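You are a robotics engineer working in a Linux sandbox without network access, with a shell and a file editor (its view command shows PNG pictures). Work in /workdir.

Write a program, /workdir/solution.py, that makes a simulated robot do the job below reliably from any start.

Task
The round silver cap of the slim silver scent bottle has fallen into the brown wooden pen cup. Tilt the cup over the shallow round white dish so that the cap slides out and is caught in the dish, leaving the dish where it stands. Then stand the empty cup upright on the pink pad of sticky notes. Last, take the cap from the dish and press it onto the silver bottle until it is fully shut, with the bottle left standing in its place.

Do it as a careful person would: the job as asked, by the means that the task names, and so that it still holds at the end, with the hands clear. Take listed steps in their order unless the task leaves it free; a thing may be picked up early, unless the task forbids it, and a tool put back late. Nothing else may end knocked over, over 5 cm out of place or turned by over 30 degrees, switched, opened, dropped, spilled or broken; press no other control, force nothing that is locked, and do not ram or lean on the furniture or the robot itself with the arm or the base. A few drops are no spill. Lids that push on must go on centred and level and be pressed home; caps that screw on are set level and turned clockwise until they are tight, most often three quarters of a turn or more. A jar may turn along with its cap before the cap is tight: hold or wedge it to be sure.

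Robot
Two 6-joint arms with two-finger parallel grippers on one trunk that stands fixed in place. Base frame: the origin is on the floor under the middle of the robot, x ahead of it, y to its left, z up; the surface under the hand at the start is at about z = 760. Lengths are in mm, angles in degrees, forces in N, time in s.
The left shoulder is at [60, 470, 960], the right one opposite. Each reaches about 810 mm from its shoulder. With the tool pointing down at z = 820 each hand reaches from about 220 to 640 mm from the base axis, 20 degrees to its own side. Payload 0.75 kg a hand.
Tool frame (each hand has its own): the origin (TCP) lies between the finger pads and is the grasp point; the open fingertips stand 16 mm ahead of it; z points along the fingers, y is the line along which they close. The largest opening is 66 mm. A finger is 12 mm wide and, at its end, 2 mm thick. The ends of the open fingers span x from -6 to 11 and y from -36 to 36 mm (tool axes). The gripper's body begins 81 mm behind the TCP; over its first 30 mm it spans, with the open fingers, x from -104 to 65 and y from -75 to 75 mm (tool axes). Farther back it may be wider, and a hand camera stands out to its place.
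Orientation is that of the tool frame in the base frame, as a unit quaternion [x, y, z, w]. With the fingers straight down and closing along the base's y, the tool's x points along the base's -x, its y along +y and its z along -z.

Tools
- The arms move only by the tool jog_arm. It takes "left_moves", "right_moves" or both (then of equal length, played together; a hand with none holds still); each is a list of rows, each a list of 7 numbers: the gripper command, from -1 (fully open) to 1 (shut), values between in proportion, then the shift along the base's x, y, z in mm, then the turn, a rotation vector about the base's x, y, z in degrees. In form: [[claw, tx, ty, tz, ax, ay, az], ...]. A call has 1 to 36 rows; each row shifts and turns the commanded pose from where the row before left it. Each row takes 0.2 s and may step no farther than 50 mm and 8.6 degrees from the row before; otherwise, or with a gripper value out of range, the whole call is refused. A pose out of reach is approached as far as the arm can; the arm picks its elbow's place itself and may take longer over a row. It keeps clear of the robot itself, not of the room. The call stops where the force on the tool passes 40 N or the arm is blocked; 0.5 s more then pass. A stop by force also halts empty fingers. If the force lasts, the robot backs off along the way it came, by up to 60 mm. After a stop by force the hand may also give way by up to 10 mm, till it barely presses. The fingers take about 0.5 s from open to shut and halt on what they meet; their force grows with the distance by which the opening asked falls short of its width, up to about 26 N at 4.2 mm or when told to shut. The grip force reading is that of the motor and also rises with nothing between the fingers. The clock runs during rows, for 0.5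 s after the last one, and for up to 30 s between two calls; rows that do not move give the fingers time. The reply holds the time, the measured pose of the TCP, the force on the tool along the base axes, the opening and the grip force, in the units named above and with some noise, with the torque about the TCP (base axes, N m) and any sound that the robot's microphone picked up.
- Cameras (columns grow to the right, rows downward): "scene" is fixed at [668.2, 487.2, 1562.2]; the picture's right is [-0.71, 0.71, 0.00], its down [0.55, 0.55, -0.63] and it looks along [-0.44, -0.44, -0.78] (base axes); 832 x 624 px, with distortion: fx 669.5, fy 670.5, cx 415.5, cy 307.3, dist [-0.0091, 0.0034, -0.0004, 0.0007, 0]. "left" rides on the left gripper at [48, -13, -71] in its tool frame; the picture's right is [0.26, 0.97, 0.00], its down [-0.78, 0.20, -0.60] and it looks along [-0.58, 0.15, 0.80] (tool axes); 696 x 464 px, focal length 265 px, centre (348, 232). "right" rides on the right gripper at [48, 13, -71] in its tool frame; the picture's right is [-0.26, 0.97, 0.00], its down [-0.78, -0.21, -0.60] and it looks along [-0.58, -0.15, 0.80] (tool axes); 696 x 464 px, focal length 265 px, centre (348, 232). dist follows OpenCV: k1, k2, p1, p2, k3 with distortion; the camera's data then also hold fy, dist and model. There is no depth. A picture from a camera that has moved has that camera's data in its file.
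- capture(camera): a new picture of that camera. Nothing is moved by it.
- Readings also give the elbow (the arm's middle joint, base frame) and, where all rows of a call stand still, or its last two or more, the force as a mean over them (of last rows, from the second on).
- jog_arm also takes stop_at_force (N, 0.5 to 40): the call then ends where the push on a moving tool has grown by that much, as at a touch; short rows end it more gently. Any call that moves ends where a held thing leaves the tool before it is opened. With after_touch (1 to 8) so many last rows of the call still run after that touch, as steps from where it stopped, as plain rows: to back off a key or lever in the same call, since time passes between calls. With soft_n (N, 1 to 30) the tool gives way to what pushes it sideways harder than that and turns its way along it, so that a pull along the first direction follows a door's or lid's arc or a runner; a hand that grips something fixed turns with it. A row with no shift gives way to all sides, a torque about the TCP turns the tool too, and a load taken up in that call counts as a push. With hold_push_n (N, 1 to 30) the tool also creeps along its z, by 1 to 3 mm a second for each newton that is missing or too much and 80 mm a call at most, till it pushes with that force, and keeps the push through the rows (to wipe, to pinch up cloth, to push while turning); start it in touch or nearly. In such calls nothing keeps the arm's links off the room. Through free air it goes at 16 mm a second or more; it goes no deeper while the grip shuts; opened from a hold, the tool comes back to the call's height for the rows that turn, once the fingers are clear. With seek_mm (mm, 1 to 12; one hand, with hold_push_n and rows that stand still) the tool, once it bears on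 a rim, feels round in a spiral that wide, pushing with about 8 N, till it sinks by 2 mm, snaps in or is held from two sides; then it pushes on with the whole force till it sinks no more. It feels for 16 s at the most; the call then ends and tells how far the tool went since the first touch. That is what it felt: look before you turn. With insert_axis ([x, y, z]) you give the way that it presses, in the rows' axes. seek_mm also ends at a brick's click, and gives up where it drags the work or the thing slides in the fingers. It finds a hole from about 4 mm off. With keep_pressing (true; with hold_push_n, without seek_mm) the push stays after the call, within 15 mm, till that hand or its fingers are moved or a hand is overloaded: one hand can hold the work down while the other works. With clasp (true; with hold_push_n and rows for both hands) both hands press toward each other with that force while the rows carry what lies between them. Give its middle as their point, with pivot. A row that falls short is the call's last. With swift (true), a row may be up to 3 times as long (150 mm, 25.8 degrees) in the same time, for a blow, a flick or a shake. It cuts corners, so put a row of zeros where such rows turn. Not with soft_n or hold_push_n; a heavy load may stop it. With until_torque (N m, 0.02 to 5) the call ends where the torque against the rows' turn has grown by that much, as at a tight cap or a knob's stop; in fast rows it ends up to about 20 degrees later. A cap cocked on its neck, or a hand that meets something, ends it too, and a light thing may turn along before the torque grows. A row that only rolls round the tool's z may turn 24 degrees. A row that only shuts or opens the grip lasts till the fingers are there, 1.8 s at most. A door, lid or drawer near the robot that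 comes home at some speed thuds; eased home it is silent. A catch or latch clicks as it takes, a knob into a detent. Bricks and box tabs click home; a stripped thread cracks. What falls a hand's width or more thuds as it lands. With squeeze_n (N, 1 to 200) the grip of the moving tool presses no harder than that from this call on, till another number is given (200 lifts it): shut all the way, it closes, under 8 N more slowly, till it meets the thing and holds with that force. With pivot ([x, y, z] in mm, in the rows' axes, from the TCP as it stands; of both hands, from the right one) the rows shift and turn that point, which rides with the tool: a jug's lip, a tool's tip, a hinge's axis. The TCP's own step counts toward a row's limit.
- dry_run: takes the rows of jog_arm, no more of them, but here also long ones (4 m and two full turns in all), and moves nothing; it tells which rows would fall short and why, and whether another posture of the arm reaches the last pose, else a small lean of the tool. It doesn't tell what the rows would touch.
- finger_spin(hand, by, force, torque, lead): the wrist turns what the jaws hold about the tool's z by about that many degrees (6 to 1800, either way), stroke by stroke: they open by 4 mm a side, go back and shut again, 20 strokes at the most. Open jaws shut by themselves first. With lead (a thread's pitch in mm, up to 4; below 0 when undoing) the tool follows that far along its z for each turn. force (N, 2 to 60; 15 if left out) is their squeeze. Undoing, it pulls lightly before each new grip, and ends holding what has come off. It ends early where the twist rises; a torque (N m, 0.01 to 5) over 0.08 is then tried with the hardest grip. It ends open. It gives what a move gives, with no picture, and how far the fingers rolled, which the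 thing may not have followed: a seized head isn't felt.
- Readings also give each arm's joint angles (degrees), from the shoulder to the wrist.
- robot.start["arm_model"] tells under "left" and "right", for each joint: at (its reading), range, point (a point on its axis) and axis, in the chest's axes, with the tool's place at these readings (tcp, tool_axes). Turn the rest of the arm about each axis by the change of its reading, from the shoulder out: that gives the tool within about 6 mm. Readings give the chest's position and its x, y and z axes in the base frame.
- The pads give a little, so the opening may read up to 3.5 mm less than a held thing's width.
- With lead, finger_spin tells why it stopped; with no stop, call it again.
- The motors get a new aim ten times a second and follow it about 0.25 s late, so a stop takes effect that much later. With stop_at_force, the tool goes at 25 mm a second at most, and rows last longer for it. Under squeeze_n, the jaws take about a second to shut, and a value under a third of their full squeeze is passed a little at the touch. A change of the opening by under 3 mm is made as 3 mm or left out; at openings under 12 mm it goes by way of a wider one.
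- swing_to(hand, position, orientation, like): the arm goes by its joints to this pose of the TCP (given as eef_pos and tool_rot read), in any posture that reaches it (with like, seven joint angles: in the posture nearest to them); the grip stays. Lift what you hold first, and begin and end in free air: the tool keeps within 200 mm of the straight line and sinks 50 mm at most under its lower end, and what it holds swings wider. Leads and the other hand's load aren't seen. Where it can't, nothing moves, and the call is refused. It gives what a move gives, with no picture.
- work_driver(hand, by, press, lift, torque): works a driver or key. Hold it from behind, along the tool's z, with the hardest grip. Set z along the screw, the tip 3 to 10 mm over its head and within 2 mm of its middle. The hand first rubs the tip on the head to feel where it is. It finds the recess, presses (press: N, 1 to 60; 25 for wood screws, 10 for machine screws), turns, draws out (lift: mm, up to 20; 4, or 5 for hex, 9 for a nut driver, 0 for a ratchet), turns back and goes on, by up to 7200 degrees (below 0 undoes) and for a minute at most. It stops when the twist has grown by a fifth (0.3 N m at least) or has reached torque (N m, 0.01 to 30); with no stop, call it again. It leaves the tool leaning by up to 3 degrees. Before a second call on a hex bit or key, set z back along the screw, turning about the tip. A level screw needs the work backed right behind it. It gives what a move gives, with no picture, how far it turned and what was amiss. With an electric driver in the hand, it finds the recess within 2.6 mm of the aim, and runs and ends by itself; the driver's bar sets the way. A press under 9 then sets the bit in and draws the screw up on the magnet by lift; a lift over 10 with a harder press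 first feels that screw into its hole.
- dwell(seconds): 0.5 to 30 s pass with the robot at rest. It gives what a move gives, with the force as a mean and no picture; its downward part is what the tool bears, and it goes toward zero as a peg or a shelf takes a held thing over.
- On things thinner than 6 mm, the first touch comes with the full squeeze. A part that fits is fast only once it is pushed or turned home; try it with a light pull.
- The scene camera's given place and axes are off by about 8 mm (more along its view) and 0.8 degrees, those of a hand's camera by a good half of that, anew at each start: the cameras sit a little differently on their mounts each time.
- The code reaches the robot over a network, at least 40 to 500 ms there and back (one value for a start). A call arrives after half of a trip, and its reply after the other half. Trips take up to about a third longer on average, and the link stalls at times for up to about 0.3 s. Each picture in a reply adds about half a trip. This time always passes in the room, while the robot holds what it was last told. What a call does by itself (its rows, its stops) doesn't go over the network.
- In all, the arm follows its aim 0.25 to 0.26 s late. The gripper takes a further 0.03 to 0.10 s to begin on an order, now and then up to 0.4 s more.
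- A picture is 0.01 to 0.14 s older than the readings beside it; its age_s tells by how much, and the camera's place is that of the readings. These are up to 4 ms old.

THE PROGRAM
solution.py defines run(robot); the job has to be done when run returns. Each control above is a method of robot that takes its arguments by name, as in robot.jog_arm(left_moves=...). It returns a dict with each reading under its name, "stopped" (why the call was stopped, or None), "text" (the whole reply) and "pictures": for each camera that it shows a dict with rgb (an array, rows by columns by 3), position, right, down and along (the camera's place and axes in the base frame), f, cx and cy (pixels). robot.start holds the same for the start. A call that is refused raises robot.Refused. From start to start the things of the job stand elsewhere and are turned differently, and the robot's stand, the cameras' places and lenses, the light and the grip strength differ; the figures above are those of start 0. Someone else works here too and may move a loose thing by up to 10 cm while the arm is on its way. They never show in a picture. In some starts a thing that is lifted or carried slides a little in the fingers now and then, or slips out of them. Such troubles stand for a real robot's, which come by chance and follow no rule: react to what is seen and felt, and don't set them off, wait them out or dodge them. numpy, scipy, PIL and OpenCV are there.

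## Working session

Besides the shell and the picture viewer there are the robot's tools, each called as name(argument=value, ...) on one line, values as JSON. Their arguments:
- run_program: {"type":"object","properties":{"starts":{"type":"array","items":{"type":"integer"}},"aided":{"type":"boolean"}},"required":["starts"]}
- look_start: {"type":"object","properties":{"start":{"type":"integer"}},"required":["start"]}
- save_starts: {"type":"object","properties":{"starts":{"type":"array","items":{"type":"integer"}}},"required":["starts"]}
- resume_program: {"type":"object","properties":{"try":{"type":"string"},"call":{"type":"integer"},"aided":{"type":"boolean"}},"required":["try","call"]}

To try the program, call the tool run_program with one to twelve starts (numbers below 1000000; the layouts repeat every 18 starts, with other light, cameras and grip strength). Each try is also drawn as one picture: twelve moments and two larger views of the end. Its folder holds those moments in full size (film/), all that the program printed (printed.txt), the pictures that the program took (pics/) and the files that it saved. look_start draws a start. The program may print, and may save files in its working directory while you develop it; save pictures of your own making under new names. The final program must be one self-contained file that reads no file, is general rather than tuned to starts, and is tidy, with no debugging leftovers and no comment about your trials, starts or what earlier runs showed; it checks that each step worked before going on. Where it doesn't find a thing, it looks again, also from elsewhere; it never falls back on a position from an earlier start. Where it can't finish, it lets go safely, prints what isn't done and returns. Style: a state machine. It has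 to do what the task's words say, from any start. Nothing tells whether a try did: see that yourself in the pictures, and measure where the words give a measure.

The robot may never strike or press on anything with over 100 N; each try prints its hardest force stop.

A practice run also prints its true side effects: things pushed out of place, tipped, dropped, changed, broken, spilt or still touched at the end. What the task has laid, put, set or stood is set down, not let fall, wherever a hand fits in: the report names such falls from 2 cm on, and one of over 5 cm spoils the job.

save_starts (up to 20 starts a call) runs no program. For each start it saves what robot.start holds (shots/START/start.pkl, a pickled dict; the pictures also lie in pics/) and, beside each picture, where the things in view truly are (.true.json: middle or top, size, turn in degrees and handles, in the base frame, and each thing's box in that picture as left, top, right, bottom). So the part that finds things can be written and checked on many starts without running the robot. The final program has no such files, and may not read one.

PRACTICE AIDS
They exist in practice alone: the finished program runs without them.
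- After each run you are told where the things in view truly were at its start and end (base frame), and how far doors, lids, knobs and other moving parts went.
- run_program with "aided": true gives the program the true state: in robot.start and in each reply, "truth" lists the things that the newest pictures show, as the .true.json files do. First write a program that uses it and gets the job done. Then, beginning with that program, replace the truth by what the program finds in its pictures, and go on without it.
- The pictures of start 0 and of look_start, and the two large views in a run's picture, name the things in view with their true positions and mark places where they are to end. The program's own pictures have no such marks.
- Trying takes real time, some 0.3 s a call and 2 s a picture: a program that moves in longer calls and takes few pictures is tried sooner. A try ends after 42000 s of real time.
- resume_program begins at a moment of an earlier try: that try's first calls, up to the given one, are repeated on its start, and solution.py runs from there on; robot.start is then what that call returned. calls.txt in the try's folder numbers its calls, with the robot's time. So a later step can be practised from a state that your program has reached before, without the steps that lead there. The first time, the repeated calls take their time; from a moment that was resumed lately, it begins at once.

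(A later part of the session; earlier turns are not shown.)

View /workdir/tmp/m.png

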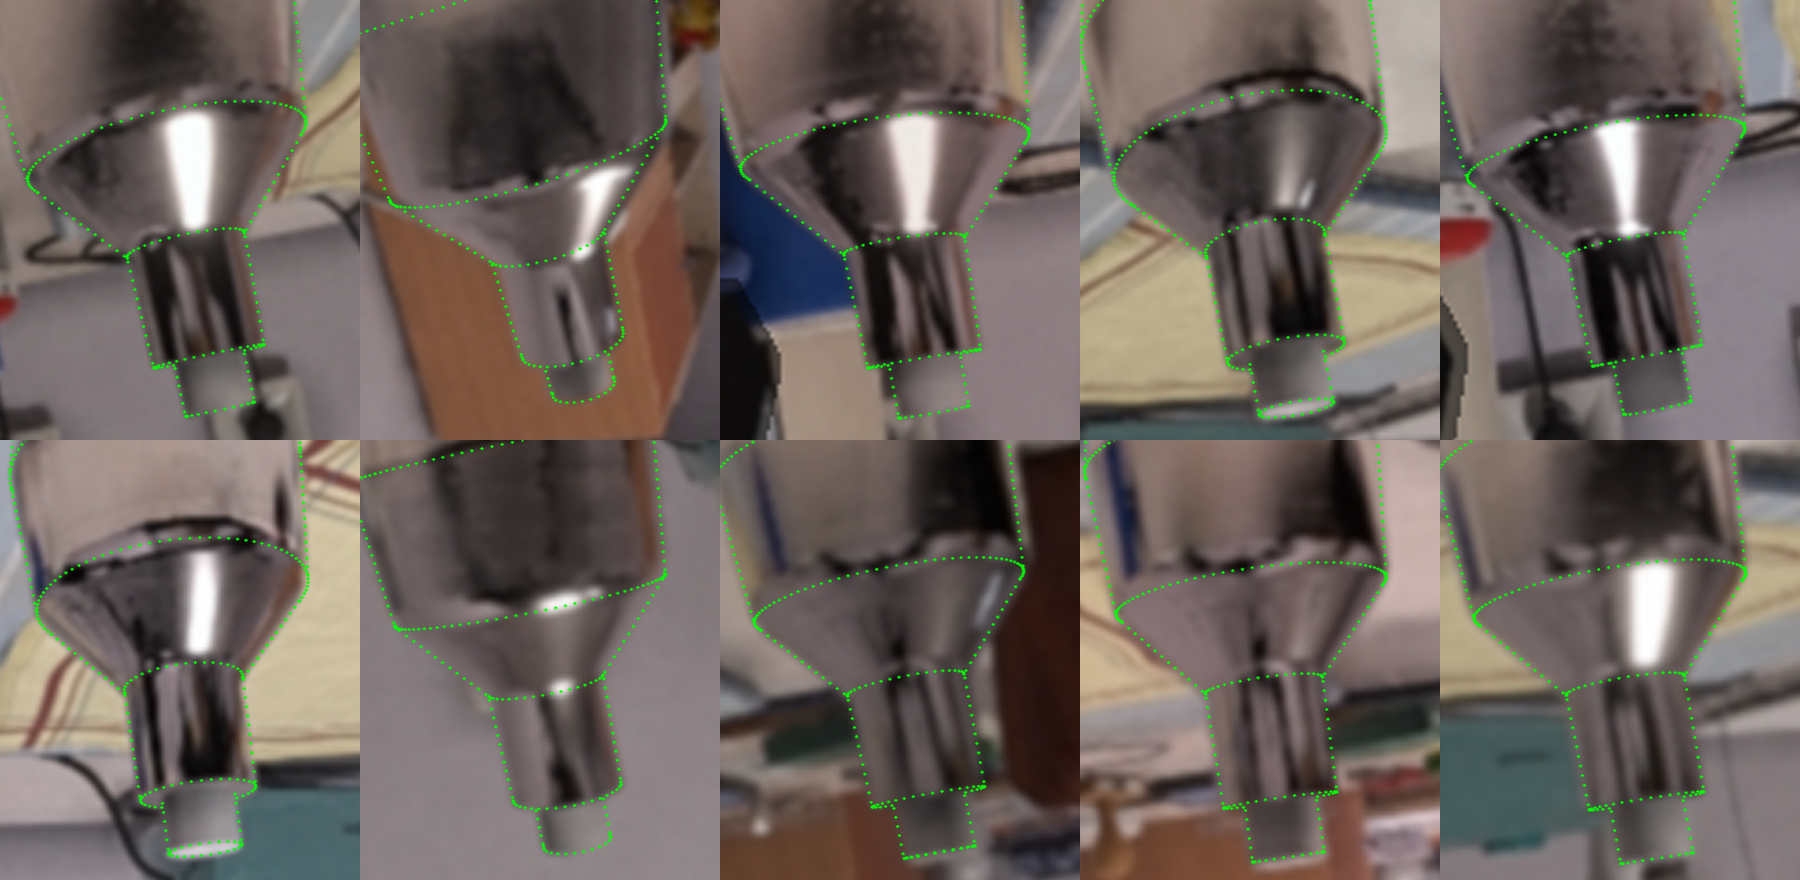

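```bash
cd /workdir && wc -l src/*.py dev/*.py && cat src/a_base.py src/b_shapes.py src/c_vision.py
```

```text
   102 src/a_base.py
   147 src/b_shapes.py
   202 src/c_vision.py
   242 src/d_arm.py
    93 src/e_room.py
   198 src/f_plans.py
   133 src/g_find.py
    62 src/h_table.py
   212 src/j_job.py
    56 dev/ba.py
    42 dev/boxpnp.py
    19 dev/e1.py
    33 dev/e10.py
    37 dev/e11.py
    13 dev/e12.py
    58 dev/e2.py
     9 dev/e3.py
    14 dev/e4.py
    20 dev/e5.py
    23 dev/e6.py
    17 dev/e7.py
    77 dev/e8.py
    24 dev/e9.py
     9 dev/g1.py
    37 dev/g2.py
    14 dev/g3.py
    57 dev/g4.py
     9 dev/g5.py
     7 dev/g6.py
    45 dev/g7.py
   131 dev/geo.py
    42 dev/lib.py
    17 dev/mont.py
    30 dev/spy.py
    13 dev/t1.py
    24 dev/t10.py
    23 dev/t11.py
    12 dev/t12.py
    18 dev/t13.py
    15 dev/t14.py
    15 dev/t15.py
    16 dev/t16.py
     9 dev/t2.py
    12 dev/t3.py
    16 dev/t4.py
    20 dev/t5.py
    12 dev/t6.py
    12 dev/t7.py
    14 dev/t8.py
    13 dev/t9.py
    82 dev/xlib.py
  2557 total
"""Pour the scent bottle's cap from the pen cup into the dish, stand the cup on the
sticky notes, and press the cap onto the bottle.

Lengths are in mm and angles in degrees. A pose is a 4 x 4 matrix in the base frame.
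A thing's own frame has its origin in the middle of its foot and z along its axis.
"""
import functools
import itertools
import math

import cv2
import numpy as np
from scipy.spatial.transform import Rotation

TABLE = 760.0
UP = np.array([0.0, 0.0, 1.0])


# ---------------------------------------------------------------- rigid motions

def turn(vector):
    return cv2.Rodrigues(np.radians(np.asarray(vector, float)))[0]


def turn_vector(rotation):
    return Rotation.from_matrix(rotation).as_rotvec(degrees=True)


def about_x(angle):
    c, s = math.cos(math.radians(angle)), math.sin(math.radians(angle))
    return np.array([[1, 0, 0], [0, c, -s], [0, s, c]])


def about_y(angle):
    c, s = math.cos(math.radians(angle)), math.sin(math.radians(angle))
    return np.array([[c, 0, s], [0, 1, 0], [-s, 0, c]])


def about_z(angle):
    c, s = math.cos(math.radians(angle)), math.sin(math.radians(angle))
    return np.array([[c, -s, 0], [s, c, 0], [0, 0, 1]])


def aim(heading, pitch, roll=0.0):
    """Axes whose z has this heading and points down by pitch."""
    return about_z(heading) @ about_y(90 + pitch) @ about_z(roll)


def pose(place=(0, 0, 0), axes=None):
    result = np.eye(4)
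    result[:3, 3] = place
    if axes is not None:
        result[:3, :3] = axes
    return result


def inverse(frame):
    return pose(-frame[:3, 3] @ frame[:3, :3], frame[:3, :3].T)


def carry(frame, points):
    return np.asarray(points, float) @ frame[:3, :3].T + frame[:3, 3]


def shifted(frame, shift):
    return pose(frame[:3, 3] + shift, frame[:3, :3])


def turned(frame, rotation, pivot):
    return pose(pivot + rotation @ (frame[:3, 3] - pivot), rotation @ frame[:3, :3])


def difference(start, end):
    """The shift and the rotation vector that lead from one pose to another."""
    return end[:3, 3] - start[:3, 3], turn_vector(end[:3, :3] @ start[:3, :3].T)


def size(vector):
    return float(np.linalg.norm(vector))


def unit(vector):
    return vector / max(size(vector), 1e-9)


def wrap(angle, period=360.0):
    return (angle + period / 2) % period - period / 2


def heading_of(vector):
    return math.degrees(math.atan2(vector[1], vector[0]))


def angle_between(a, b):
    return math.degrees(math.acos(np.clip(unit(a) @ unit(b), -1, 1)))


def align(a, b):
    """The smallest rotation that takes direction a to direction b."""
    return turn(unit(np.cross(a, b)) * angle_between(a, b))


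# ---------------------------------------------------------------- shapes
# outline(eye) gives the edges seen from eye, in the thing's frame: points and tangents.

def line_points(start, end, count):
    along = (np.arange(count) + 0.5) / count
    return start + (end - start) * along[:, None], np.tile(unit(end - start), (count, 1))


def ring_points(radius, height, count, phase=0.0):
    a = phase + (np.arange(count) + 0.5) * 2 * np.pi / count
    return (np.c_[radius * np.cos(a), radius * np.sin(a), np.full(count, height)],
            np.c_[-np.sin(a), np.cos(a), np.zeros(count)])


def joined(parts):
    return np.vstack([p for p, _ in parts]), np.vstack([t for _, t in parts])


class Shape:
    """profile lists (radius, height) from the foot up; spacing is that of outline points."""

    def __init__(self, profile, spacing):
        self.profile = np.array(profile, float)
        self.spacing = spacing
        self.height = self.profile[-1, 1]
        self.radius = self.profile[:, 0].max()
        self.middle = UP * self.height / 2
        self.hull = np.vstack([ring_points(r, z, 12)[0] for r, z in self.profile])

    def count(self, length):
        return max(1, round(length / self.spacing))

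    def distance(self, points):
        """Roughly how far points lie outside the solid."""
        heights = points[..., 2]
        side = np.hypot(points[..., 0], points[..., 1]) - np.interp(heights, self.profile[:, 1], self.profile[:, 0])
        ends = np.maximum(-heights, heights - self.height)
        return np.where((side > 0) & (ends > 0), np.hypot(side, ends), np.maximum(side, ends))


class Prism(Shape):
    """A convex solid whose sides face along x and at equal steps from there."""

    def __init__(self, profile, spacing, sides, rim):
        super().__init__(profile, spacing)
        self.sides, self.rim = sides, rim
        self.corners = np.array([ring_points(r, z, sides)[0] for r, z in self.profile])
        self.hull = self.corners.reshape(-1, 3)

    def outline(self, eye):
        here, after = self.corners, np.roll(self.corners, -1, axis=1)
        normals = np.cross(after[:-1] - here[:-1], here[1:] - here[:-1])
        facing = np.vstack([[eye[2] < 0] * self.sides, ((eye - here[:-1]) * normals).sum(2) > 0,
                            [eye[2] > self.height] * self.sides])
        edges = [(here[k, j], after[k, j]) for k, j in np.argwhere(facing[:-1] != facing[1:])]
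        upright = facing[1:-1] != np.roll(facing[1:-1], 1, axis=1)
        edges += [(here[k, j], here[k + 1, j]) for k, j in np.argwhere(upright)]
        if eye[2] - self.height > 0.15 * size(eye):
            rim = ring_points(self.rim, self.height, self.sides)[0]
            edges += [(rim[j - 1], rim[j]) for j in range(self.sides) if facing[-2, j - 1]]
        return joined([line_points(a, b, self.count(size(b - a))) for a, b in edges])


class Lathe(Shape):
    """A round solid; creases are the places in the profile that show as rings."""

    def __init__(self, profile, spacing, creases, sparse_below=0.0):
        super().__init__(profile, spacing)
        self.creases, self.sparse_below = creases, sparse_below

    def outline(self, eye):
        reach, facing = max(math.hypot(eye[0], eye[1]), 1e-6), math.atan2(eye[1], eye[0])
        parts = []
        for (r0, z0), (r1, z1) in zip(self.profile[:-1], self.profile[1:]):
            cosine = (r0 + (r1 - r0) / (z1 - z0) * (eye[2] - z0)) / reach
            if abs(cosine) < 1:
                thinning = 3 if z1 <= self.sparse_below else 1
                count = self.count(math.hypot(r1 - r0, z1 - z0) / thinning)
                for a in (facing - math.acos(cosine), facing + math.acos(cosine)):
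                    out = np.array([math.cos(a), math.sin(a), 0])
                    parts.append(line_points(out * r0 + UP * z0, out * r1 + UP * z1, count))
        for radius, height in self.profile[self.creases]:
            thinning = 3 if height < self.sparse_below else 1
            parts.append(ring_points(radius, height, self.count(2 * np.pi * radius / thinning), facing))
        points, tangents = joined(parts)
        rays = eye - points
        rays /= np.linalg.norm(rays, axis=1)[:, None]
        steps = points[:, None] + rays[:, None] * np.geomspace(0.6, self.height, 20)[None, :, None]
        wall = np.interp(steps[..., 2], self.profile[:, 1], self.profile[:, 0], left=0, right=0)
        seen = ~(np.hypot(steps[..., 0], steps[..., 1]) < wall - 0.1).any(1)
        return points[seen], tangents[seen]


class Bowl(Shape):
    """An open dish: its rim and, where the rim does not hide it, the edge of its floor."""

    def __init__(self, profile, spacing, floor):
        super().__init__(profile, spacing)
        self.floor = floor

    def surface(self, radii):
        return np.interp(radii, [self.floor[0] + 2, self.radius - 1], [8, self.height + 1])

    def distance(self, points):
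        radii = np.hypot(points[..., 0], points[..., 1])
        above = points[..., 2] - self.surface(radii)
        side = radii - self.radius - 1
        return np.where(side > 0, np.hypot(side, np.maximum(above, 0)), above * np.interp(radii, [25, 35], [1, 0.8]))

    def outline(self, eye):
        points, tangents = ring_points(*self.floor, self.count(np.pi * self.floor[0]))
        crossing = points + (eye - points) * (self.height - self.floor[1]) / (eye[2] - self.floor[1])
        seen = (np.hypot(crossing[:, 0], crossing[:, 1]) < self.radius - 4) & (eye[2] > self.height)
        return joined([ring_points(self.radius, self.height, self.count(2 * np.pi * self.radius)),
                       (points[seen], tangents[seen])])


class Fingers:
    """The edges of both fingers near their tips, in the tool's frame."""
    middle = np.array([3.0, 0.0, 16.0])

    def __init__(self, opening):
        half = opening / 2 - 0.1
        tip_front, tip_back = np.array([7.7, half, 16]), np.array([-2.0, half, 16])
        back, outer_tip = np.array([-16.6, half + 4, -25]), np.array([7.7, half + 2.3, 16])
        outer = np.array([14.1, half + 15.3, -15])
        edges = [(tip_front, tip_back, 0.1, 0.9, 8), (tip_back, back, 0.03, 1, 20), (outer_tip, outer, 0.04, 1, 20)]
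        points, tangents = joined([line_points(a + (b - a) * s, a + (b - a) * e, n) for a, b, s, e, n in edges])
        wedge = np.array([tip_front, tip_back, outer_tip, tip_back + (back - tip_back) * 2.2,
                          outer_tip + (outer - outer_tip) * 2.2, [20, half + 3, -52]])
        mirror = np.array([1, -1, 1])
        self.edges = joined([(points, tangents), (points * mirror, tangents * mirror)])
        self.wedges = (wedge, wedge * mirror)

    def outline(self, eye):
        return self.edges


CUP = Prism([(27.8, 0), (38.4, 92.6), (29.3, 105)], 3.5, sides=6, rim=28.2)
PAD = Prism([(53.7, 0), (53.7, 10)], 4.0, sides=4, rim=53.7)
DISH = Bowl([(31, 0), (54, 23)], 4.0, floor=(30, 4))
BOTTLE = Lathe([(13.7, 0), (13.7, 8), (12.6, 35), (14.9, 58), (17.3, 74.2), (15.5, 91.2), (6.4, 101.7),
                (6.4, 113.4), (4.5, 113.5), (4.5, 119)], 1.5, creases=[0, 5, 6, 7, 9], sparse_below=75)
CAP = Lathe([(9.3, 0), (12.9, 5.9), (9.5, 13.7), (13.2, 21.9), (12.95, 31.3), (7.2, 36.4), (2, 38.8)], 1.5,
            creases=[0, 1, 2, 3, 4, 5])


# ---------------------------------------------------------------- fitting shapes to pictures

class View:
    """A picture, the pose of its camera, and the pixels that nothing known hides."""

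    def __init__(self, picture, camera=None):
        if camera is None:
            axes = np.c_[picture["right"], picture["down"], picture["along"]]
            camera = pose(picture["position"], Rotation.from_matrix(axes).as_matrix())
        self.camera = camera
        self.focal = np.array([picture["f"], picture.get("fy", picture["f"])])
        self.centre = np.array([picture["cx"], picture["cy"]]) - 0.5
        self.distortion = picture.get("dist")
        self.fixed = self.distortion is not None
        self.image = cv2.GaussianBlur(np.asarray(picture["rgb"], np.float32), (0, 0), 0.8)
        self.free = np.zeros(self.image.shape[:2], np.uint8)
        self.free[3:-3, 3:-3] = 1
        dx, dy = (cv2.Sobel(self.image, cv2.CV_32F, *order) / 8 for order in ((1, 0), (0, 1)))
        self.tensor = np.dstack([(dx * dx - dy * dy).sum(2), 2 * (dx * dy).sum(2), (dx * dx + dy * dy).sum(2)])
        self.grain = 3 * float(np.percentile(self.tensor[..., 2], 35)) + 2.0
        self.fields = {}

    def white(self):
        """The colour of the table, which fills most of the strip in front of the robot."""
        strip = block((280, 520), (-250, 450), (TABLE, TABLE))
        pixels = self.pixels(strip[self.depths(strip) > 40])
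        columns, rows = pixels[self.shows(pixels)].round().astype(int).T
        return np.median(self.image[rows, columns] if len(rows) > 20 else self.image.reshape(-1, 3), 0) + 2

    def glitter(self):
        """Near 1 where the picture has fine detail, as on polished metal, and near 0 where it is smooth."""
        detail = np.log(self.image + 12)
        detail -= cv2.GaussianBlur(detail, (0, 0), 2.5)
        energy = sum(cv2.Sobel(detail, cv2.CV_32F, *order) ** 2 for order in ((1, 0), (0, 1))).sum(2)
        return cv2.GaussianBlur(energy / (energy + 20 * np.percentile(energy[self.free > 0], 25)), (0, 0), 1.0)

    @property
    def eye(self):
        return self.camera[:3, 3]

    def depths(self, points):
        return (points - self.eye) @ self.camera[:3, 2]

    def pixels(self, points):
        local = (np.asarray(points, float) - self.eye) @ self.camera[:3, :3]
        flat = local[..., :2] / np.maximum(local[..., 2:], 2.0)
        if self.distortion is not None:
            k1, k2, p1, p2, k3 = self.distortion
            x, y = np.clip(flat[..., 0], -2, 2), np.clip(flat[..., 1], -2, 2)
            r2 = x * x + y * y
            gain = 1 + r2 * (k1 + r2 * (k2 + r2 * k3))
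            flat = np.stack([x * gain + 2 * p1 * x * y + p2 * (r2 + 2 * x * x),
                             y * gain + p1 * (r2 + 2 * y * y) + 2 * p2 * x * y], -1)
        return self.centre + self.focal * flat

    def ray(self, pixel):
        return unit(self.camera[:3, :3] @ np.r_[(pixel - self.centre) / self.focal, 1])

    def at_height(self, pixel, height):
        ray = self.ray(pixel)
        return self.eye + ray * (height - self.eye[2]) / min(ray[2], -1e-3)

    def region(self, points):
        """The pixels within the convex hull of the points."""
        mask = np.zeros_like(self.free)
        corners = np.clip(self.pixels(points), -8000, 8000).round().astype(np.int32)
        return cv2.fillConvexPoly(mask, cv2.convexHull(corners), 1)

    def hide(self, points, margin=3):
        self.free[cv2.dilate(self.region(points), np.ones((2 * margin + 1,) * 2, np.uint8)) > 0] = 0
        self.fields = {}

    def shows(self, pixels):
        rows, columns = self.free.shape
        column, row = pixels[:, 0].round().clip(0, columns - 1), pixels[:, 1].round().clip(0, rows - 1)
        return self.free[row.astype(int), column.astype(int)] > 0

    def field(self, blur):
        """Edge directions as doubled angles, near unit length on clear edges of any contrast."""
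        if blur not in self.fields:
            energy = cv2.GaussianBlur(self.tensor[..., 2], (0, 0), 2.0)
            field = self.tensor[..., :2] / (0.5 * (self.tensor[..., 2] + energy) + self.grain)[..., None]
            field *= self.free[..., None]
            self.fields[blur] = cv2.GaussianBlur(field, (0, 0), blur) if blur else field
        return self.fields[blur]

    def outline(self, shape, frame):
        """The shape's edge points, their pixels, and their normals in the picture."""
        points, tangents = shape.outline(carry(inverse(frame), self.eye))
        points, tangents = carry(frame, points), tangents @ frame[:3, :3].T
        ahead = self.depths(points) > 15
        points, tangents = points[ahead], tangents[ahead]
        pixels = self.pixels(points)
        along = self.pixels(points + 0.2 * tangents) - pixels
        along /= np.linalg.norm(along, axis=1)[:, None] + 1e-9
        return points, pixels, np.c_[along[:, 1], -along[:, 0]]

    def nearest_edges(self, pixels, normals, reach):
        """How far along each normal the most likely edge lies, and a weight for it."""
        offsets = np.arange(-reach - 1, reach + 1.01, 0.5)
        lines = pixels[:, None] + normals[:, None] * offsets[None, :, None]
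        sideways = np.c_[-normals[:, 1], normals[:, 0]][:, None]
        profile = sum(cv2.remap(self.image, (lines + k * sideways).astype(np.float32), None, cv2.INTER_CUBIC,
                                borderMode=cv2.BORDER_REPLICATE) for k in (-1.3, 0, 1.3)) / 3
        slope = np.linalg.norm(profile[:, 2:] - profile[:, :-2], axis=2)
        before, here, after = slope[:, :-2], slope[:, 1:-1], slope[:, 2:]
        offsets = offsets[2:-2]
        merit = np.sqrt(here) * ((here > before) & (here >= after)) * np.exp(-1.1 * (offsets / reach) ** 2)
        best = np.arange(len(pixels)), merit.argmax(1)
        a, b, c = before[best], here[best], after[best]
        found = merit[best] > 0
        distance = offsets[best[1]] + found * 0.25 * (a - c) / np.minimum(a - 2 * b + c, -1e-6)
        return distance, found * b * b / (b * b + 4 * self.grain)

    def agreement(self, shape, frame):
        """How well the picture's edges follow the outline (about 0 to 1), and the share in sight."""
        _, pixels, normals = self.outline(shape, frame)
        seen = self.shows(pixels)
        if seen.sum() < 12:
            return 0.0, 0.0
        sampled = cv2.remap(self.field(0), pixels[seen][None].astype(np.float32), None, cv2.INTER_LINEAR)[0]
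        return float((sampled * doubled(normals[seen])).sum(1).mean()), float(seen.mean())


def doubled(normals):
    return np.c_[normals[:, 0] ** 2 - normals[:, 1] ** 2, 2 * normals[:, 0] * normals[:, 1]]


def sweep(view, shape, seeds, reach, keep, blur=1.5):
    """Slides each seed's outline over the picture by up to reach pixels; gives the best poses."""
    field = np.pad(view.field(blur), ((2 * reach,) * 2, (2 * reach,) * 2, (0, 0)))
    width = 2 * reach + 1
    peaks = []
    for seed in seeds:
        _, pixels, normals = view.outline(shape, seed)
        corners = pixels.round().astype(int) + reach
        inside = ((corners >= 0) & (corners + width <= field.shape[1::-1])).all(1)
        if inside.sum() < 12:
            continue
        stride = 1 + inside.sum() // 130
        corners, weights = corners[inside][::stride], doubled(normals[inside][::stride]).astype(np.float32)
        total = np.zeros((width, width), np.float32)
        for (x, y), weight in zip(corners, weights):
            total += cv2.transform(field[y:y + width, x:x + width], weight[None])
        total *= stride / len(pixels)
        middle = carry(seed, shape.middle)
        for _ in range(2):
            _, score, _, spot = cv2.minMaxLoc(total)
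            ray = view.ray(view.pixels(middle) + np.array(spot) - reach)
            peaks.append((score, shifted(seed, view.eye + ray * size(middle - view.eye) - middle)))
            cv2.circle(total, spot, 6, -1.0, -1)
    return [frame for _, frame in sorted(peaks, key=lambda peak: -peak[0])[:keep]]


class Prior:
    """Where a shape's middle is expected and how it lies, with spreads along the given axes."""

    def __init__(self, frame, place, tilt, axes=None):
        self.frame = frame
        axes = np.eye(3) if axes is None else axes
        self.weights = np.zeros((6, 6))
        self.weights[:3, :3] = axes.T / np.broadcast_to(place, 3)[:, None]
        self.weights[3:, 3:] = axes.T / np.broadcast_to(tilt, 3)[:, None]

    def misfit(self, shape, frame):
        """The weighted departure of a pose; a turn about the shape's own axis does not count."""
        lean = turn_vector(align(self.frame[:3, 2], frame[:3, 2]))
        return self.weights @ np.r_[carry(frame, shape.middle) - carry(self.frame, shape.middle), lean]


def refine(views, shape, frame, prior, reaches=(5, 4, 3, 2, 2, 1.5)):
    """Moves a pose until the shape's outline lies on the edges of all views."""
    for reach in reaches:
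        middle = carry(frame, shape.middle)
        rows, gaps, weights = [np.zeros((0, 6))], [[]], [[]]
        for view in views:
            points, pixels, normals = view.outline(shape, frame)
            seen = view.shows(pixels)
            if seen.sum() < 8:
                continue
            points, pixels, normals = points[seen], pixels[seen], normals[seen]
            gap, weight = view.nearest_edges(pixels, normals, reach)
            slope = np.stack([((view.pixels(points + step) - pixels) * normals).sum(1) * 10
                              for step in np.eye(3) / 10], 1)
            rows.append(np.c_[slope, np.radians(np.cross(points - middle, slope))])
            gaps.append(gap)
            weights.append(weight)
        rows, gaps, weights = np.vstack(rows), np.concatenate(gaps), np.concatenate(weights)
        spin = np.r_[0, 0, 0, frame[:3, 2]]
        springs = prior.weights @ (np.eye(6) - np.outer(spin, spin))
        pull = springs.T @ prior.misfit(shape, frame)
        stiffness = springs.T @ springs + np.outer(spin, spin) * (0.03 if isinstance(shape, Prism) else 100)
        step = np.zeros(6)
        for scale in (1.0, 0.5, 0.3, 0.25):
            trust = weights / (1 + ((gaps - rows @ step) / (scale * reach)) ** 2) / (0.5 * reach) ** 2
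            step = np.linalg.solve(rows.T @ (rows * trust[:, None]) + stiffness, rows.T @ (trust * gaps) - pull)
        frame = shifted(turned(frame, turn(step[3:]), middle), step[:3])
    return frame
```

```bash
cd /workdir && cat src/d_arm.py src/e_room.py
```

```text
# ---------------------------------------------------------------- the arms

class Setback(Exception):
    """A step did not go as planned."""


def block(xs, ys, zs, spacing=20.0):
    lines = [np.linspace(a, b, 1 + math.ceil(abs(b - a) / spacing)) for a, b in (xs, ys, zs)]
    return np.array(list(itertools.product(*lines)))


def straight(start, end, pace=15.0):
    """Poses along a straight move, without the first; pace is the mm from one to the next."""
    shift, spin = difference(start, end)
    count = max(1, math.ceil(max(size(shift), 4 * size(spin)) / pace))
    return [pose(start[:3, 3] + shift * k / count, turn(spin * k / count) @ start[:3, :3])
            for k in range(1, count + 1)]


def blend(start, end, pace=2.5):
    """Postures along an even move of all joints, without the first."""
    count = max(1, math.ceil(np.abs((end - start) * [1, 1, 1, 0.4, 0.6, 0.4]).max() / pace))
    return [start + (end - start) * k / count for k in range(1, count + 1)]


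class Chain:
    """An arm's geometry. A posture is: waist, shoulder, elbow, forearm roll, wrist, tool roll."""
    UPPER, FOREARM, HAND, CROOK = 305.94, 300.0, 200.0, 11.31
    LOW = np.array([-170, -99, CROOK + 14, -168, -100, -168])
    HIGH = np.array([170, 65, 170, 168, 120, 168])

    def __init__(self, name):
        self.name, self.sign = name, -1 if name == "left" else 1
        self.shoulder = np.array([60.0, -470.0 * self.sign, 960.0])
        self.blocks = [block((-31, 31), (-68, 68), (-105, -72)), block((-104, -50), (-23, 23), (-125, -88), 12),
                       block((42, 65), (4 * self.sign, 26 * self.sign), (-90, -68)),
                       block((-25, 25), (-35, 35), (-225, -125), 25)]
        self.body = np.vstack(self.blocks)

    def links(self, posture):
        """The elbow, the wrist and the tool's pose."""
        waist = about_z(self.sign * posture[0])
        forearm = waist @ about_y(posture[1] + posture[2])
        elbow = self.shoulder + waist @ about_y(posture[1] + self.CROOK)[:, 2] * self.UPPER
        wrist = elbow + forearm[:, 2] * self.FOREARM
        axes = forearm @ about_z(self.sign * posture[3]) @ about_y(posture[4]) @ about_z(self.sign * posture[5])
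        return elbow, wrist, pose(wrist + axes[:, 2] * self.HAND, axes)

    def forward(self, posture):
        return self.links(posture)[2]

    def postures(self, frame, spare=0.0):
        """The postures that reach a pose with at least spare degrees left to every limit."""
        reach = frame[:3, 3] - frame[:3, 2] * self.HAND - self.shoulder
        cosine = (reach @ reach - self.UPPER ** 2 - self.FOREARM ** 2) / (2 * self.UPPER * self.FOREARM)
        if abs(cosine) > 1:
            return []
        bend = math.acos(cosine)
        upper = math.degrees(math.atan2(math.hypot(reach[0], reach[1]), reach[2])
                             - math.atan2(self.FOREARM * math.sin(bend), self.UPPER + self.FOREARM * cosine))
        waist, bend = heading_of(reach), math.degrees(bend)
        hand = (about_z(waist) @ about_y(upper + bend)).T @ frame[:3, :3]
        wrist = math.degrees(math.acos(min(1.0, max(-1.0, hand[2, 2]))))
        roll, spin = heading_of(hand[:, 2]), heading_of((-hand[2, 0], hand[2, 1]))
        found = [np.array([self.sign * waist, upper - self.CROOK, bend + self.CROOK, self.sign * wrap(roll + flip),
                           wrist * side, self.sign * wrap(spin + flip)]) for flip, side in ((0, 1), (180, -1))]
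        return [posture for posture in found if self.leeway(posture) >= spare]

    def leeway(self, posture):
        return min((posture - self.LOW).min(), (self.HIGH - posture).min())

    def posture(self, frame, near, spare=0.0):
        return min(self.postures(frame, spare), key=lambda found: np.abs(found - near).sum(), default=None)

    def trace(self, frames, start, spare=0.0):
        """The postures along a run of poses, or None where the arm cannot follow it smoothly."""
        path = [start]
        for frame in frames:
            posture = self.posture(frame, path[-1], spare)
            if posture is None or np.abs(posture - path[-1]).max() > 50:
                return None
            path.append(posture)
        return path[1:]

    def radial(self, point):
        return heading_of(point - self.shoulder)


class Arm(Chain):
    """Moves an arm. Friction leaves each joint a dead band, so the commands lead the motion."""
    DEAD_BAND = np.array([0.25, 2.0, 0.6, 0.3, 0.4, 0.3])
    STRAIGHT_WRIST = 8.0

    def __init__(self, rig, name):
        super().__init__(name)
        self.rig, self.claw, self.lead = rig, -1.0, np.zeros(6)
        self.mount, self.load = np.eye(4), None

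    def reading(self, name):
        return self.rig.readings[f"{self.name}_{name}"]

    @property
    def tool(self):
        return pose(self.reading("eef_pos"), Rotation.from_quat(self.reading("tool_rot")).as_matrix())

    @property
    def opening(self):
        return self.reading("gripper_width")

    @property
    def joints(self):
        coarse = np.delete(np.array(self.reading("joint angles"), float), 2)
        fine = self.posture(self.tool, coarse, -30)
        return coarse if fine is None or np.abs(fine - coarse).max() > 4 else fine

    def parts(self):
        """Sets of points whose hulls cover the arm."""
        elbow, wrist, tool = self.links(self.joints)
        cube = block(*[(-40, 40)] * 3, 80)
        limbs = [np.vstack([cube + a, cube + b]) for a, b in ((self.shoulder, elbow), (elbow, wrist))]
        return limbs + [carry(tool, points) for points in (*self.blocks, *Fingers(self.opening).wedges)]

    def send(self, rows, **options):
        rows = [[float(value) for value in (self.claw, *row)] for row in rows]
        return self.rig.call("jog_arm", **{self.name + "_moves": rows}, **options)

    def drive(self, path, **options):
        """Runs through postures that lie close together. Gives the reason if it was stopped."""
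        here = self.joints
        frames = [self.forward(here + self.lead)]
        for before, after in zip([here, *path], path):
            self.lead = np.clip(self.lead + 8 * (after - before), -self.DEAD_BAND / 2, self.DEAD_BAND / 2)
            frames += straight(frames[-1], self.forward(after + self.lead), 30)
        rows = [np.concatenate(difference(a, b)) for a, b in zip(frames, frames[1:])]
        for first in range(0, len(rows), 36):
            stopped = self.send(rows[first:first + 36], **options)
            if stopped:
                return stopped
        return None

    def swing(self, posture):
        frame, here = self.forward(posture), self.joints
        self.lead = np.sign(posture - here) * self.DEAD_BAND / 2
        return self.rig.call("swing_to", hand=self.name, position=frame[:3, 3].tolist(),
                             orientation=Rotation.from_matrix(frame[:3, :3]).as_quat().tolist(),
                             like=np.insert(posture, 2, 0).tolist())

    def run(self, path):
        """Follows a path of postures, and swings by the joints where the wrist is nearly straight."""
        steps = zip([self.joints, *path], path)
        for kinked, group in itertools.groupby(steps, lambda step: self.is_bent(*step)):
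            part = [after for _, after in group]
            for piece in [part] if kinked else [part[k:k + 6] for k in range(0, len(part), 6)]:
                stopped = self.drive(piece) if kinked else self.swing(piece[-1])
                if stopped:
                    raise Setback(f"the {self.name} arm was stopped ({stopped})")
                if size(self.tool[:3, 3] - self.forward(piece[-1])[:3, 3]) > 45:
                    raise Setback(f"the {self.name} arm fell short of its aim")

    def is_bent(self, before, after):
        return before[4] * after[4] > 0 and min(abs(before[4]), abs(after[4])) > self.STRAIGHT_WRIST

    def line(self, frame, pace=15.0):
        path = self.trace(straight(self.tool, frame, pace), self.joints, -4)
        if path is None:
            raise Setback(f"the {self.name} arm cannot make a straight move")
        return path

    def move(self, frame, pace=15.0, within=None):
        """Goes straight to a pose; with within, it then corrects until it is that near."""
        stopped = self.drive(self.line(frame, pace))
        if stopped:
            raise Setback(f"the {self.name} arm was stopped ({stopped})")
        if within:
            self.settle(frame, within)

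    def settle(self, frame, within):
        for _ in range(8):
            here = self.joints
            shift, spin = difference(self.tool, frame)
            if size(shift) < within and size(spin) < 0.8 + within / 2:
                return
            step = 0.85 * self.correction(here, shift, spin)
            lead = self.lead
            if self.drive([here + step]):
                raise Setback(f"the {self.name} arm was stopped while it settled")
            lost = step + self.lead - lead - (self.joints - here)
            self.lead = np.clip(lead + lost, -self.DEAD_BAND / 2, self.DEAD_BAND / 2)

    def correction(self, posture, shift, spin):
        """A small step of the joints that spares the sticky shoulder and puts place before turn."""
        start, weights = self.forward(posture), np.array([1, 1, 1, 0.7, 0.7, 0.7])
        slopes = np.array([np.concatenate(difference(start, self.forward(posture + step))) * 100 * weights
                           for step in np.eye(6) / 100]).T
        wanted = np.r_[shift, spin] * weights
        for reluctance in (0.05, 1e4):
            step = np.linalg.solve(slopes.T @ slopes + np.diag([0.05, reluctance, 0.05, 0.05, 0.05, 0.05]),
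                                   slopes.T @ wanted)
            if abs(step[1]) > 0.3:
                break
        return step

    def grip(self, opening, **options):
        self.claw = 1 - opening / 33
        self.send([np.zeros(6)] * 3, **options)

    def look(self):
        view = View(self.rig.picture(self.name))
        tool = self.tool
        view.camera = tool @ self.mount @ inverse(tool) @ view.camera
        for wedge in Fingers(self.opening).wedges:
            view.hide(carry(tool, wedge))
        return view

    def calibrate(self, picture):
        """Finds how the camera sits on its mount from where it shows the fingers."""
        view, tool, fingers = View(picture), self.tool, Fingers(self.opening)
        seeds = [shifted(tool, depth * unit(tool[:3, 3] - view.eye)) for depth in range(-9, 10, 3)]
        fits = [refine([view], fingers, seed, Prior(tool, 5, 0.5)) for seed in sweep(view, fingers, seeds, 35, 3)]
        best = max(fits, key=lambda fit: view.agreement(fingers, fit)[0])
        self.mount = inverse(best) @ tool
        return view.agreement(fingers, best)[0]


class Rig:
    """The robot and its latest readings."""

    def __init__(self, robot):
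        self.robot, self.readings = robot, robot.start
        self.arms = [Arm(self, "left"), Arm(self, "right")]

    def call(self, control, **arguments):
        try:
            self.readings = getattr(self.robot, control)(**arguments)
        except self.robot.Refused as refusal:
            raise Setback(f"{control} was refused ({refusal})") from refusal
        return self.readings["stopped"]

    def picture(self, camera):
        return self.robot.capture(camera=camera)["pictures"][camera]


# ---------------------------------------------------------------- keeping clear

def finger_corners(opening):
    """Points on both fingers in the tool's frame, and the room that each of them needs."""
    depths = np.array([16, 8, 0, -8, -16, -27, -38, -50, -70])
    sides = np.interp(depths, [-70, -25, 16], [-28, -17, -3]), np.interp(depths, [-70, -15, 16], [28, 14.5, 8.5])
    faces = np.interp(depths, [-70, -25, -10], [6, 4, 0]), np.interp(depths, [-50, -15, 16], [30, 15.5, 2.5])
    points = np.vstack([np.c_[x, sign * (opening / 2 + y), depths] for x in sides for y in faces for sign in (1, -1)])
    return points, np.interp(points[:, 2], [-50, -15, 16], [8, 4, 1])


class Load:
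    """A held thing and its pose in the tool's frame."""

    def __init__(self, shape, frame):
        self.shape, self.frame = shape, frame
        rings = np.linspace(0, shape.height, 2 + int(shape.height / 20))
        radii = np.interp(rings, shape.profile[:, 1], shape.profile[:, 0])
        self.points = carry(frame, np.vstack([shape.hull] + [ring_points(r, z, 12)[0] for r, z in zip(radii, rings)]))

    def tool_for(self, frame):
        """The tool's pose that puts the thing at the given pose."""
        return frame @ inverse(self.frame)


class Room:
    """What a hand has to keep clear of: the table, the robot's own deck, the things of the
    job, and the unknown clutter that may stand behind them."""
    DECK_EDGE, DECK_TOP = 195.0, 835.0
    LOW_CLUTTER, TALL_CLUTTER = 12.0, 130.0

    def __init__(self, things):
        self.things = {shape: inverse(frame) for shape, frame in things.items()}
        self.back = max(frame[0, 3] for frame in things.values()) + 90

    def distances(self, points, skip=()):
        x, z = points[..., 0], points[..., 2]
        found = np.minimum(z - TABLE, np.maximum(x - self.DECK_EDGE, z - self.DECK_TOP))
        found = np.minimum(found, np.maximum(self.back - x, z - TABLE - self.TALL_CLUTTER))
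        for shape, into in self.things.items():
            if shape not in skip:
                found = np.minimum(found, shape.distance(carry(into, points)))
        return found

    def clearance(self, arm, path, opening=66.0, load=None, touching=()):
        """The least room to spare along a path; fingers and load may meet the things in touching."""
        links = [arm.links(posture) for posture in path]
        tools = np.array([tool for _, _, tool in links])
        forearm = np.array([np.linspace(wrist, elbow, 8) for elbow, wrist, _ in links])

        def placed(points):
            return points @ tools[:, :3, :3].transpose(0, 2, 1) + tools[:, None, :3, 3]

        body = placed(arm.body)
        fingers, needs = finger_corners(opening)
        spare = [self.distances(body) - 8, body[..., 2] - TABLE - self.LOW_CLUTTER, self.distances(forearm) - 45,
                 self.distances(placed(fingers), touching) - needs]
        if load:
            spare.append(self.distances(placed(load.points), touching))
        return min(float(gaps.min()) for gaps in spare)


def raised(arm, posture, lift):
    """A posture with the tool higher up, drawn in towards the shoulder as far as need be."""
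    frame = arm.forward(posture)
    inward = unit((arm.shoulder - arm.links(posture)[1]) * [1, 1, 0])
    for draw in (0, 20, 50):
        found = arm.posture(shifted(frame, UP * lift + inward * draw), posture)
        if found is not None:
            return found
    return posture - [0, lift / 8, 0, 0, 0, 0]


def route(arm, room, start, goal, opening=66.0, load=None, steepest=180.0):
    """A path through free air, over whatever is in the way, or None."""
    ends = min(room.clearance(arm, [posture], opening, load) for posture in (start, goal))
    best, best_merit = None, -math.inf
    for first, last in ((0, 0), (40, 0), (0, 40), (40, 40), (100, 0), (0, 100), (100, 40), (40, 100), (100, 100),
                        (170, 100), (100, 170), (170, 170)):
        corners = [start, *[raised(arm, p, lift) for p, lift in ((start, first), (goal, last)) if lift], goal]
        path = [posture for a, b in zip(corners, corners[1:]) for posture in blend(a, b)]
        if load and max(angle_between((arm.forward(p) @ load.frame)[:3, 2], UP) for p in path) > steepest:
            continue
        spare = room.clearance(arm, path, opening, load)
        midway = room.clearance(arm, path[3:-3], opening, load) if len(path) > 6 else math.inf
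        merit = min(spare - ends, 0) * (ends < 25) + min(midway, 30) - 0.15 * len(path)
        if spare > min(ends - 2, 6) and merit > best_merit:
            best, best_merit = path, merit
            if midway >= 30 and spare > min(ends - 2, 20):
                break
    return best
```

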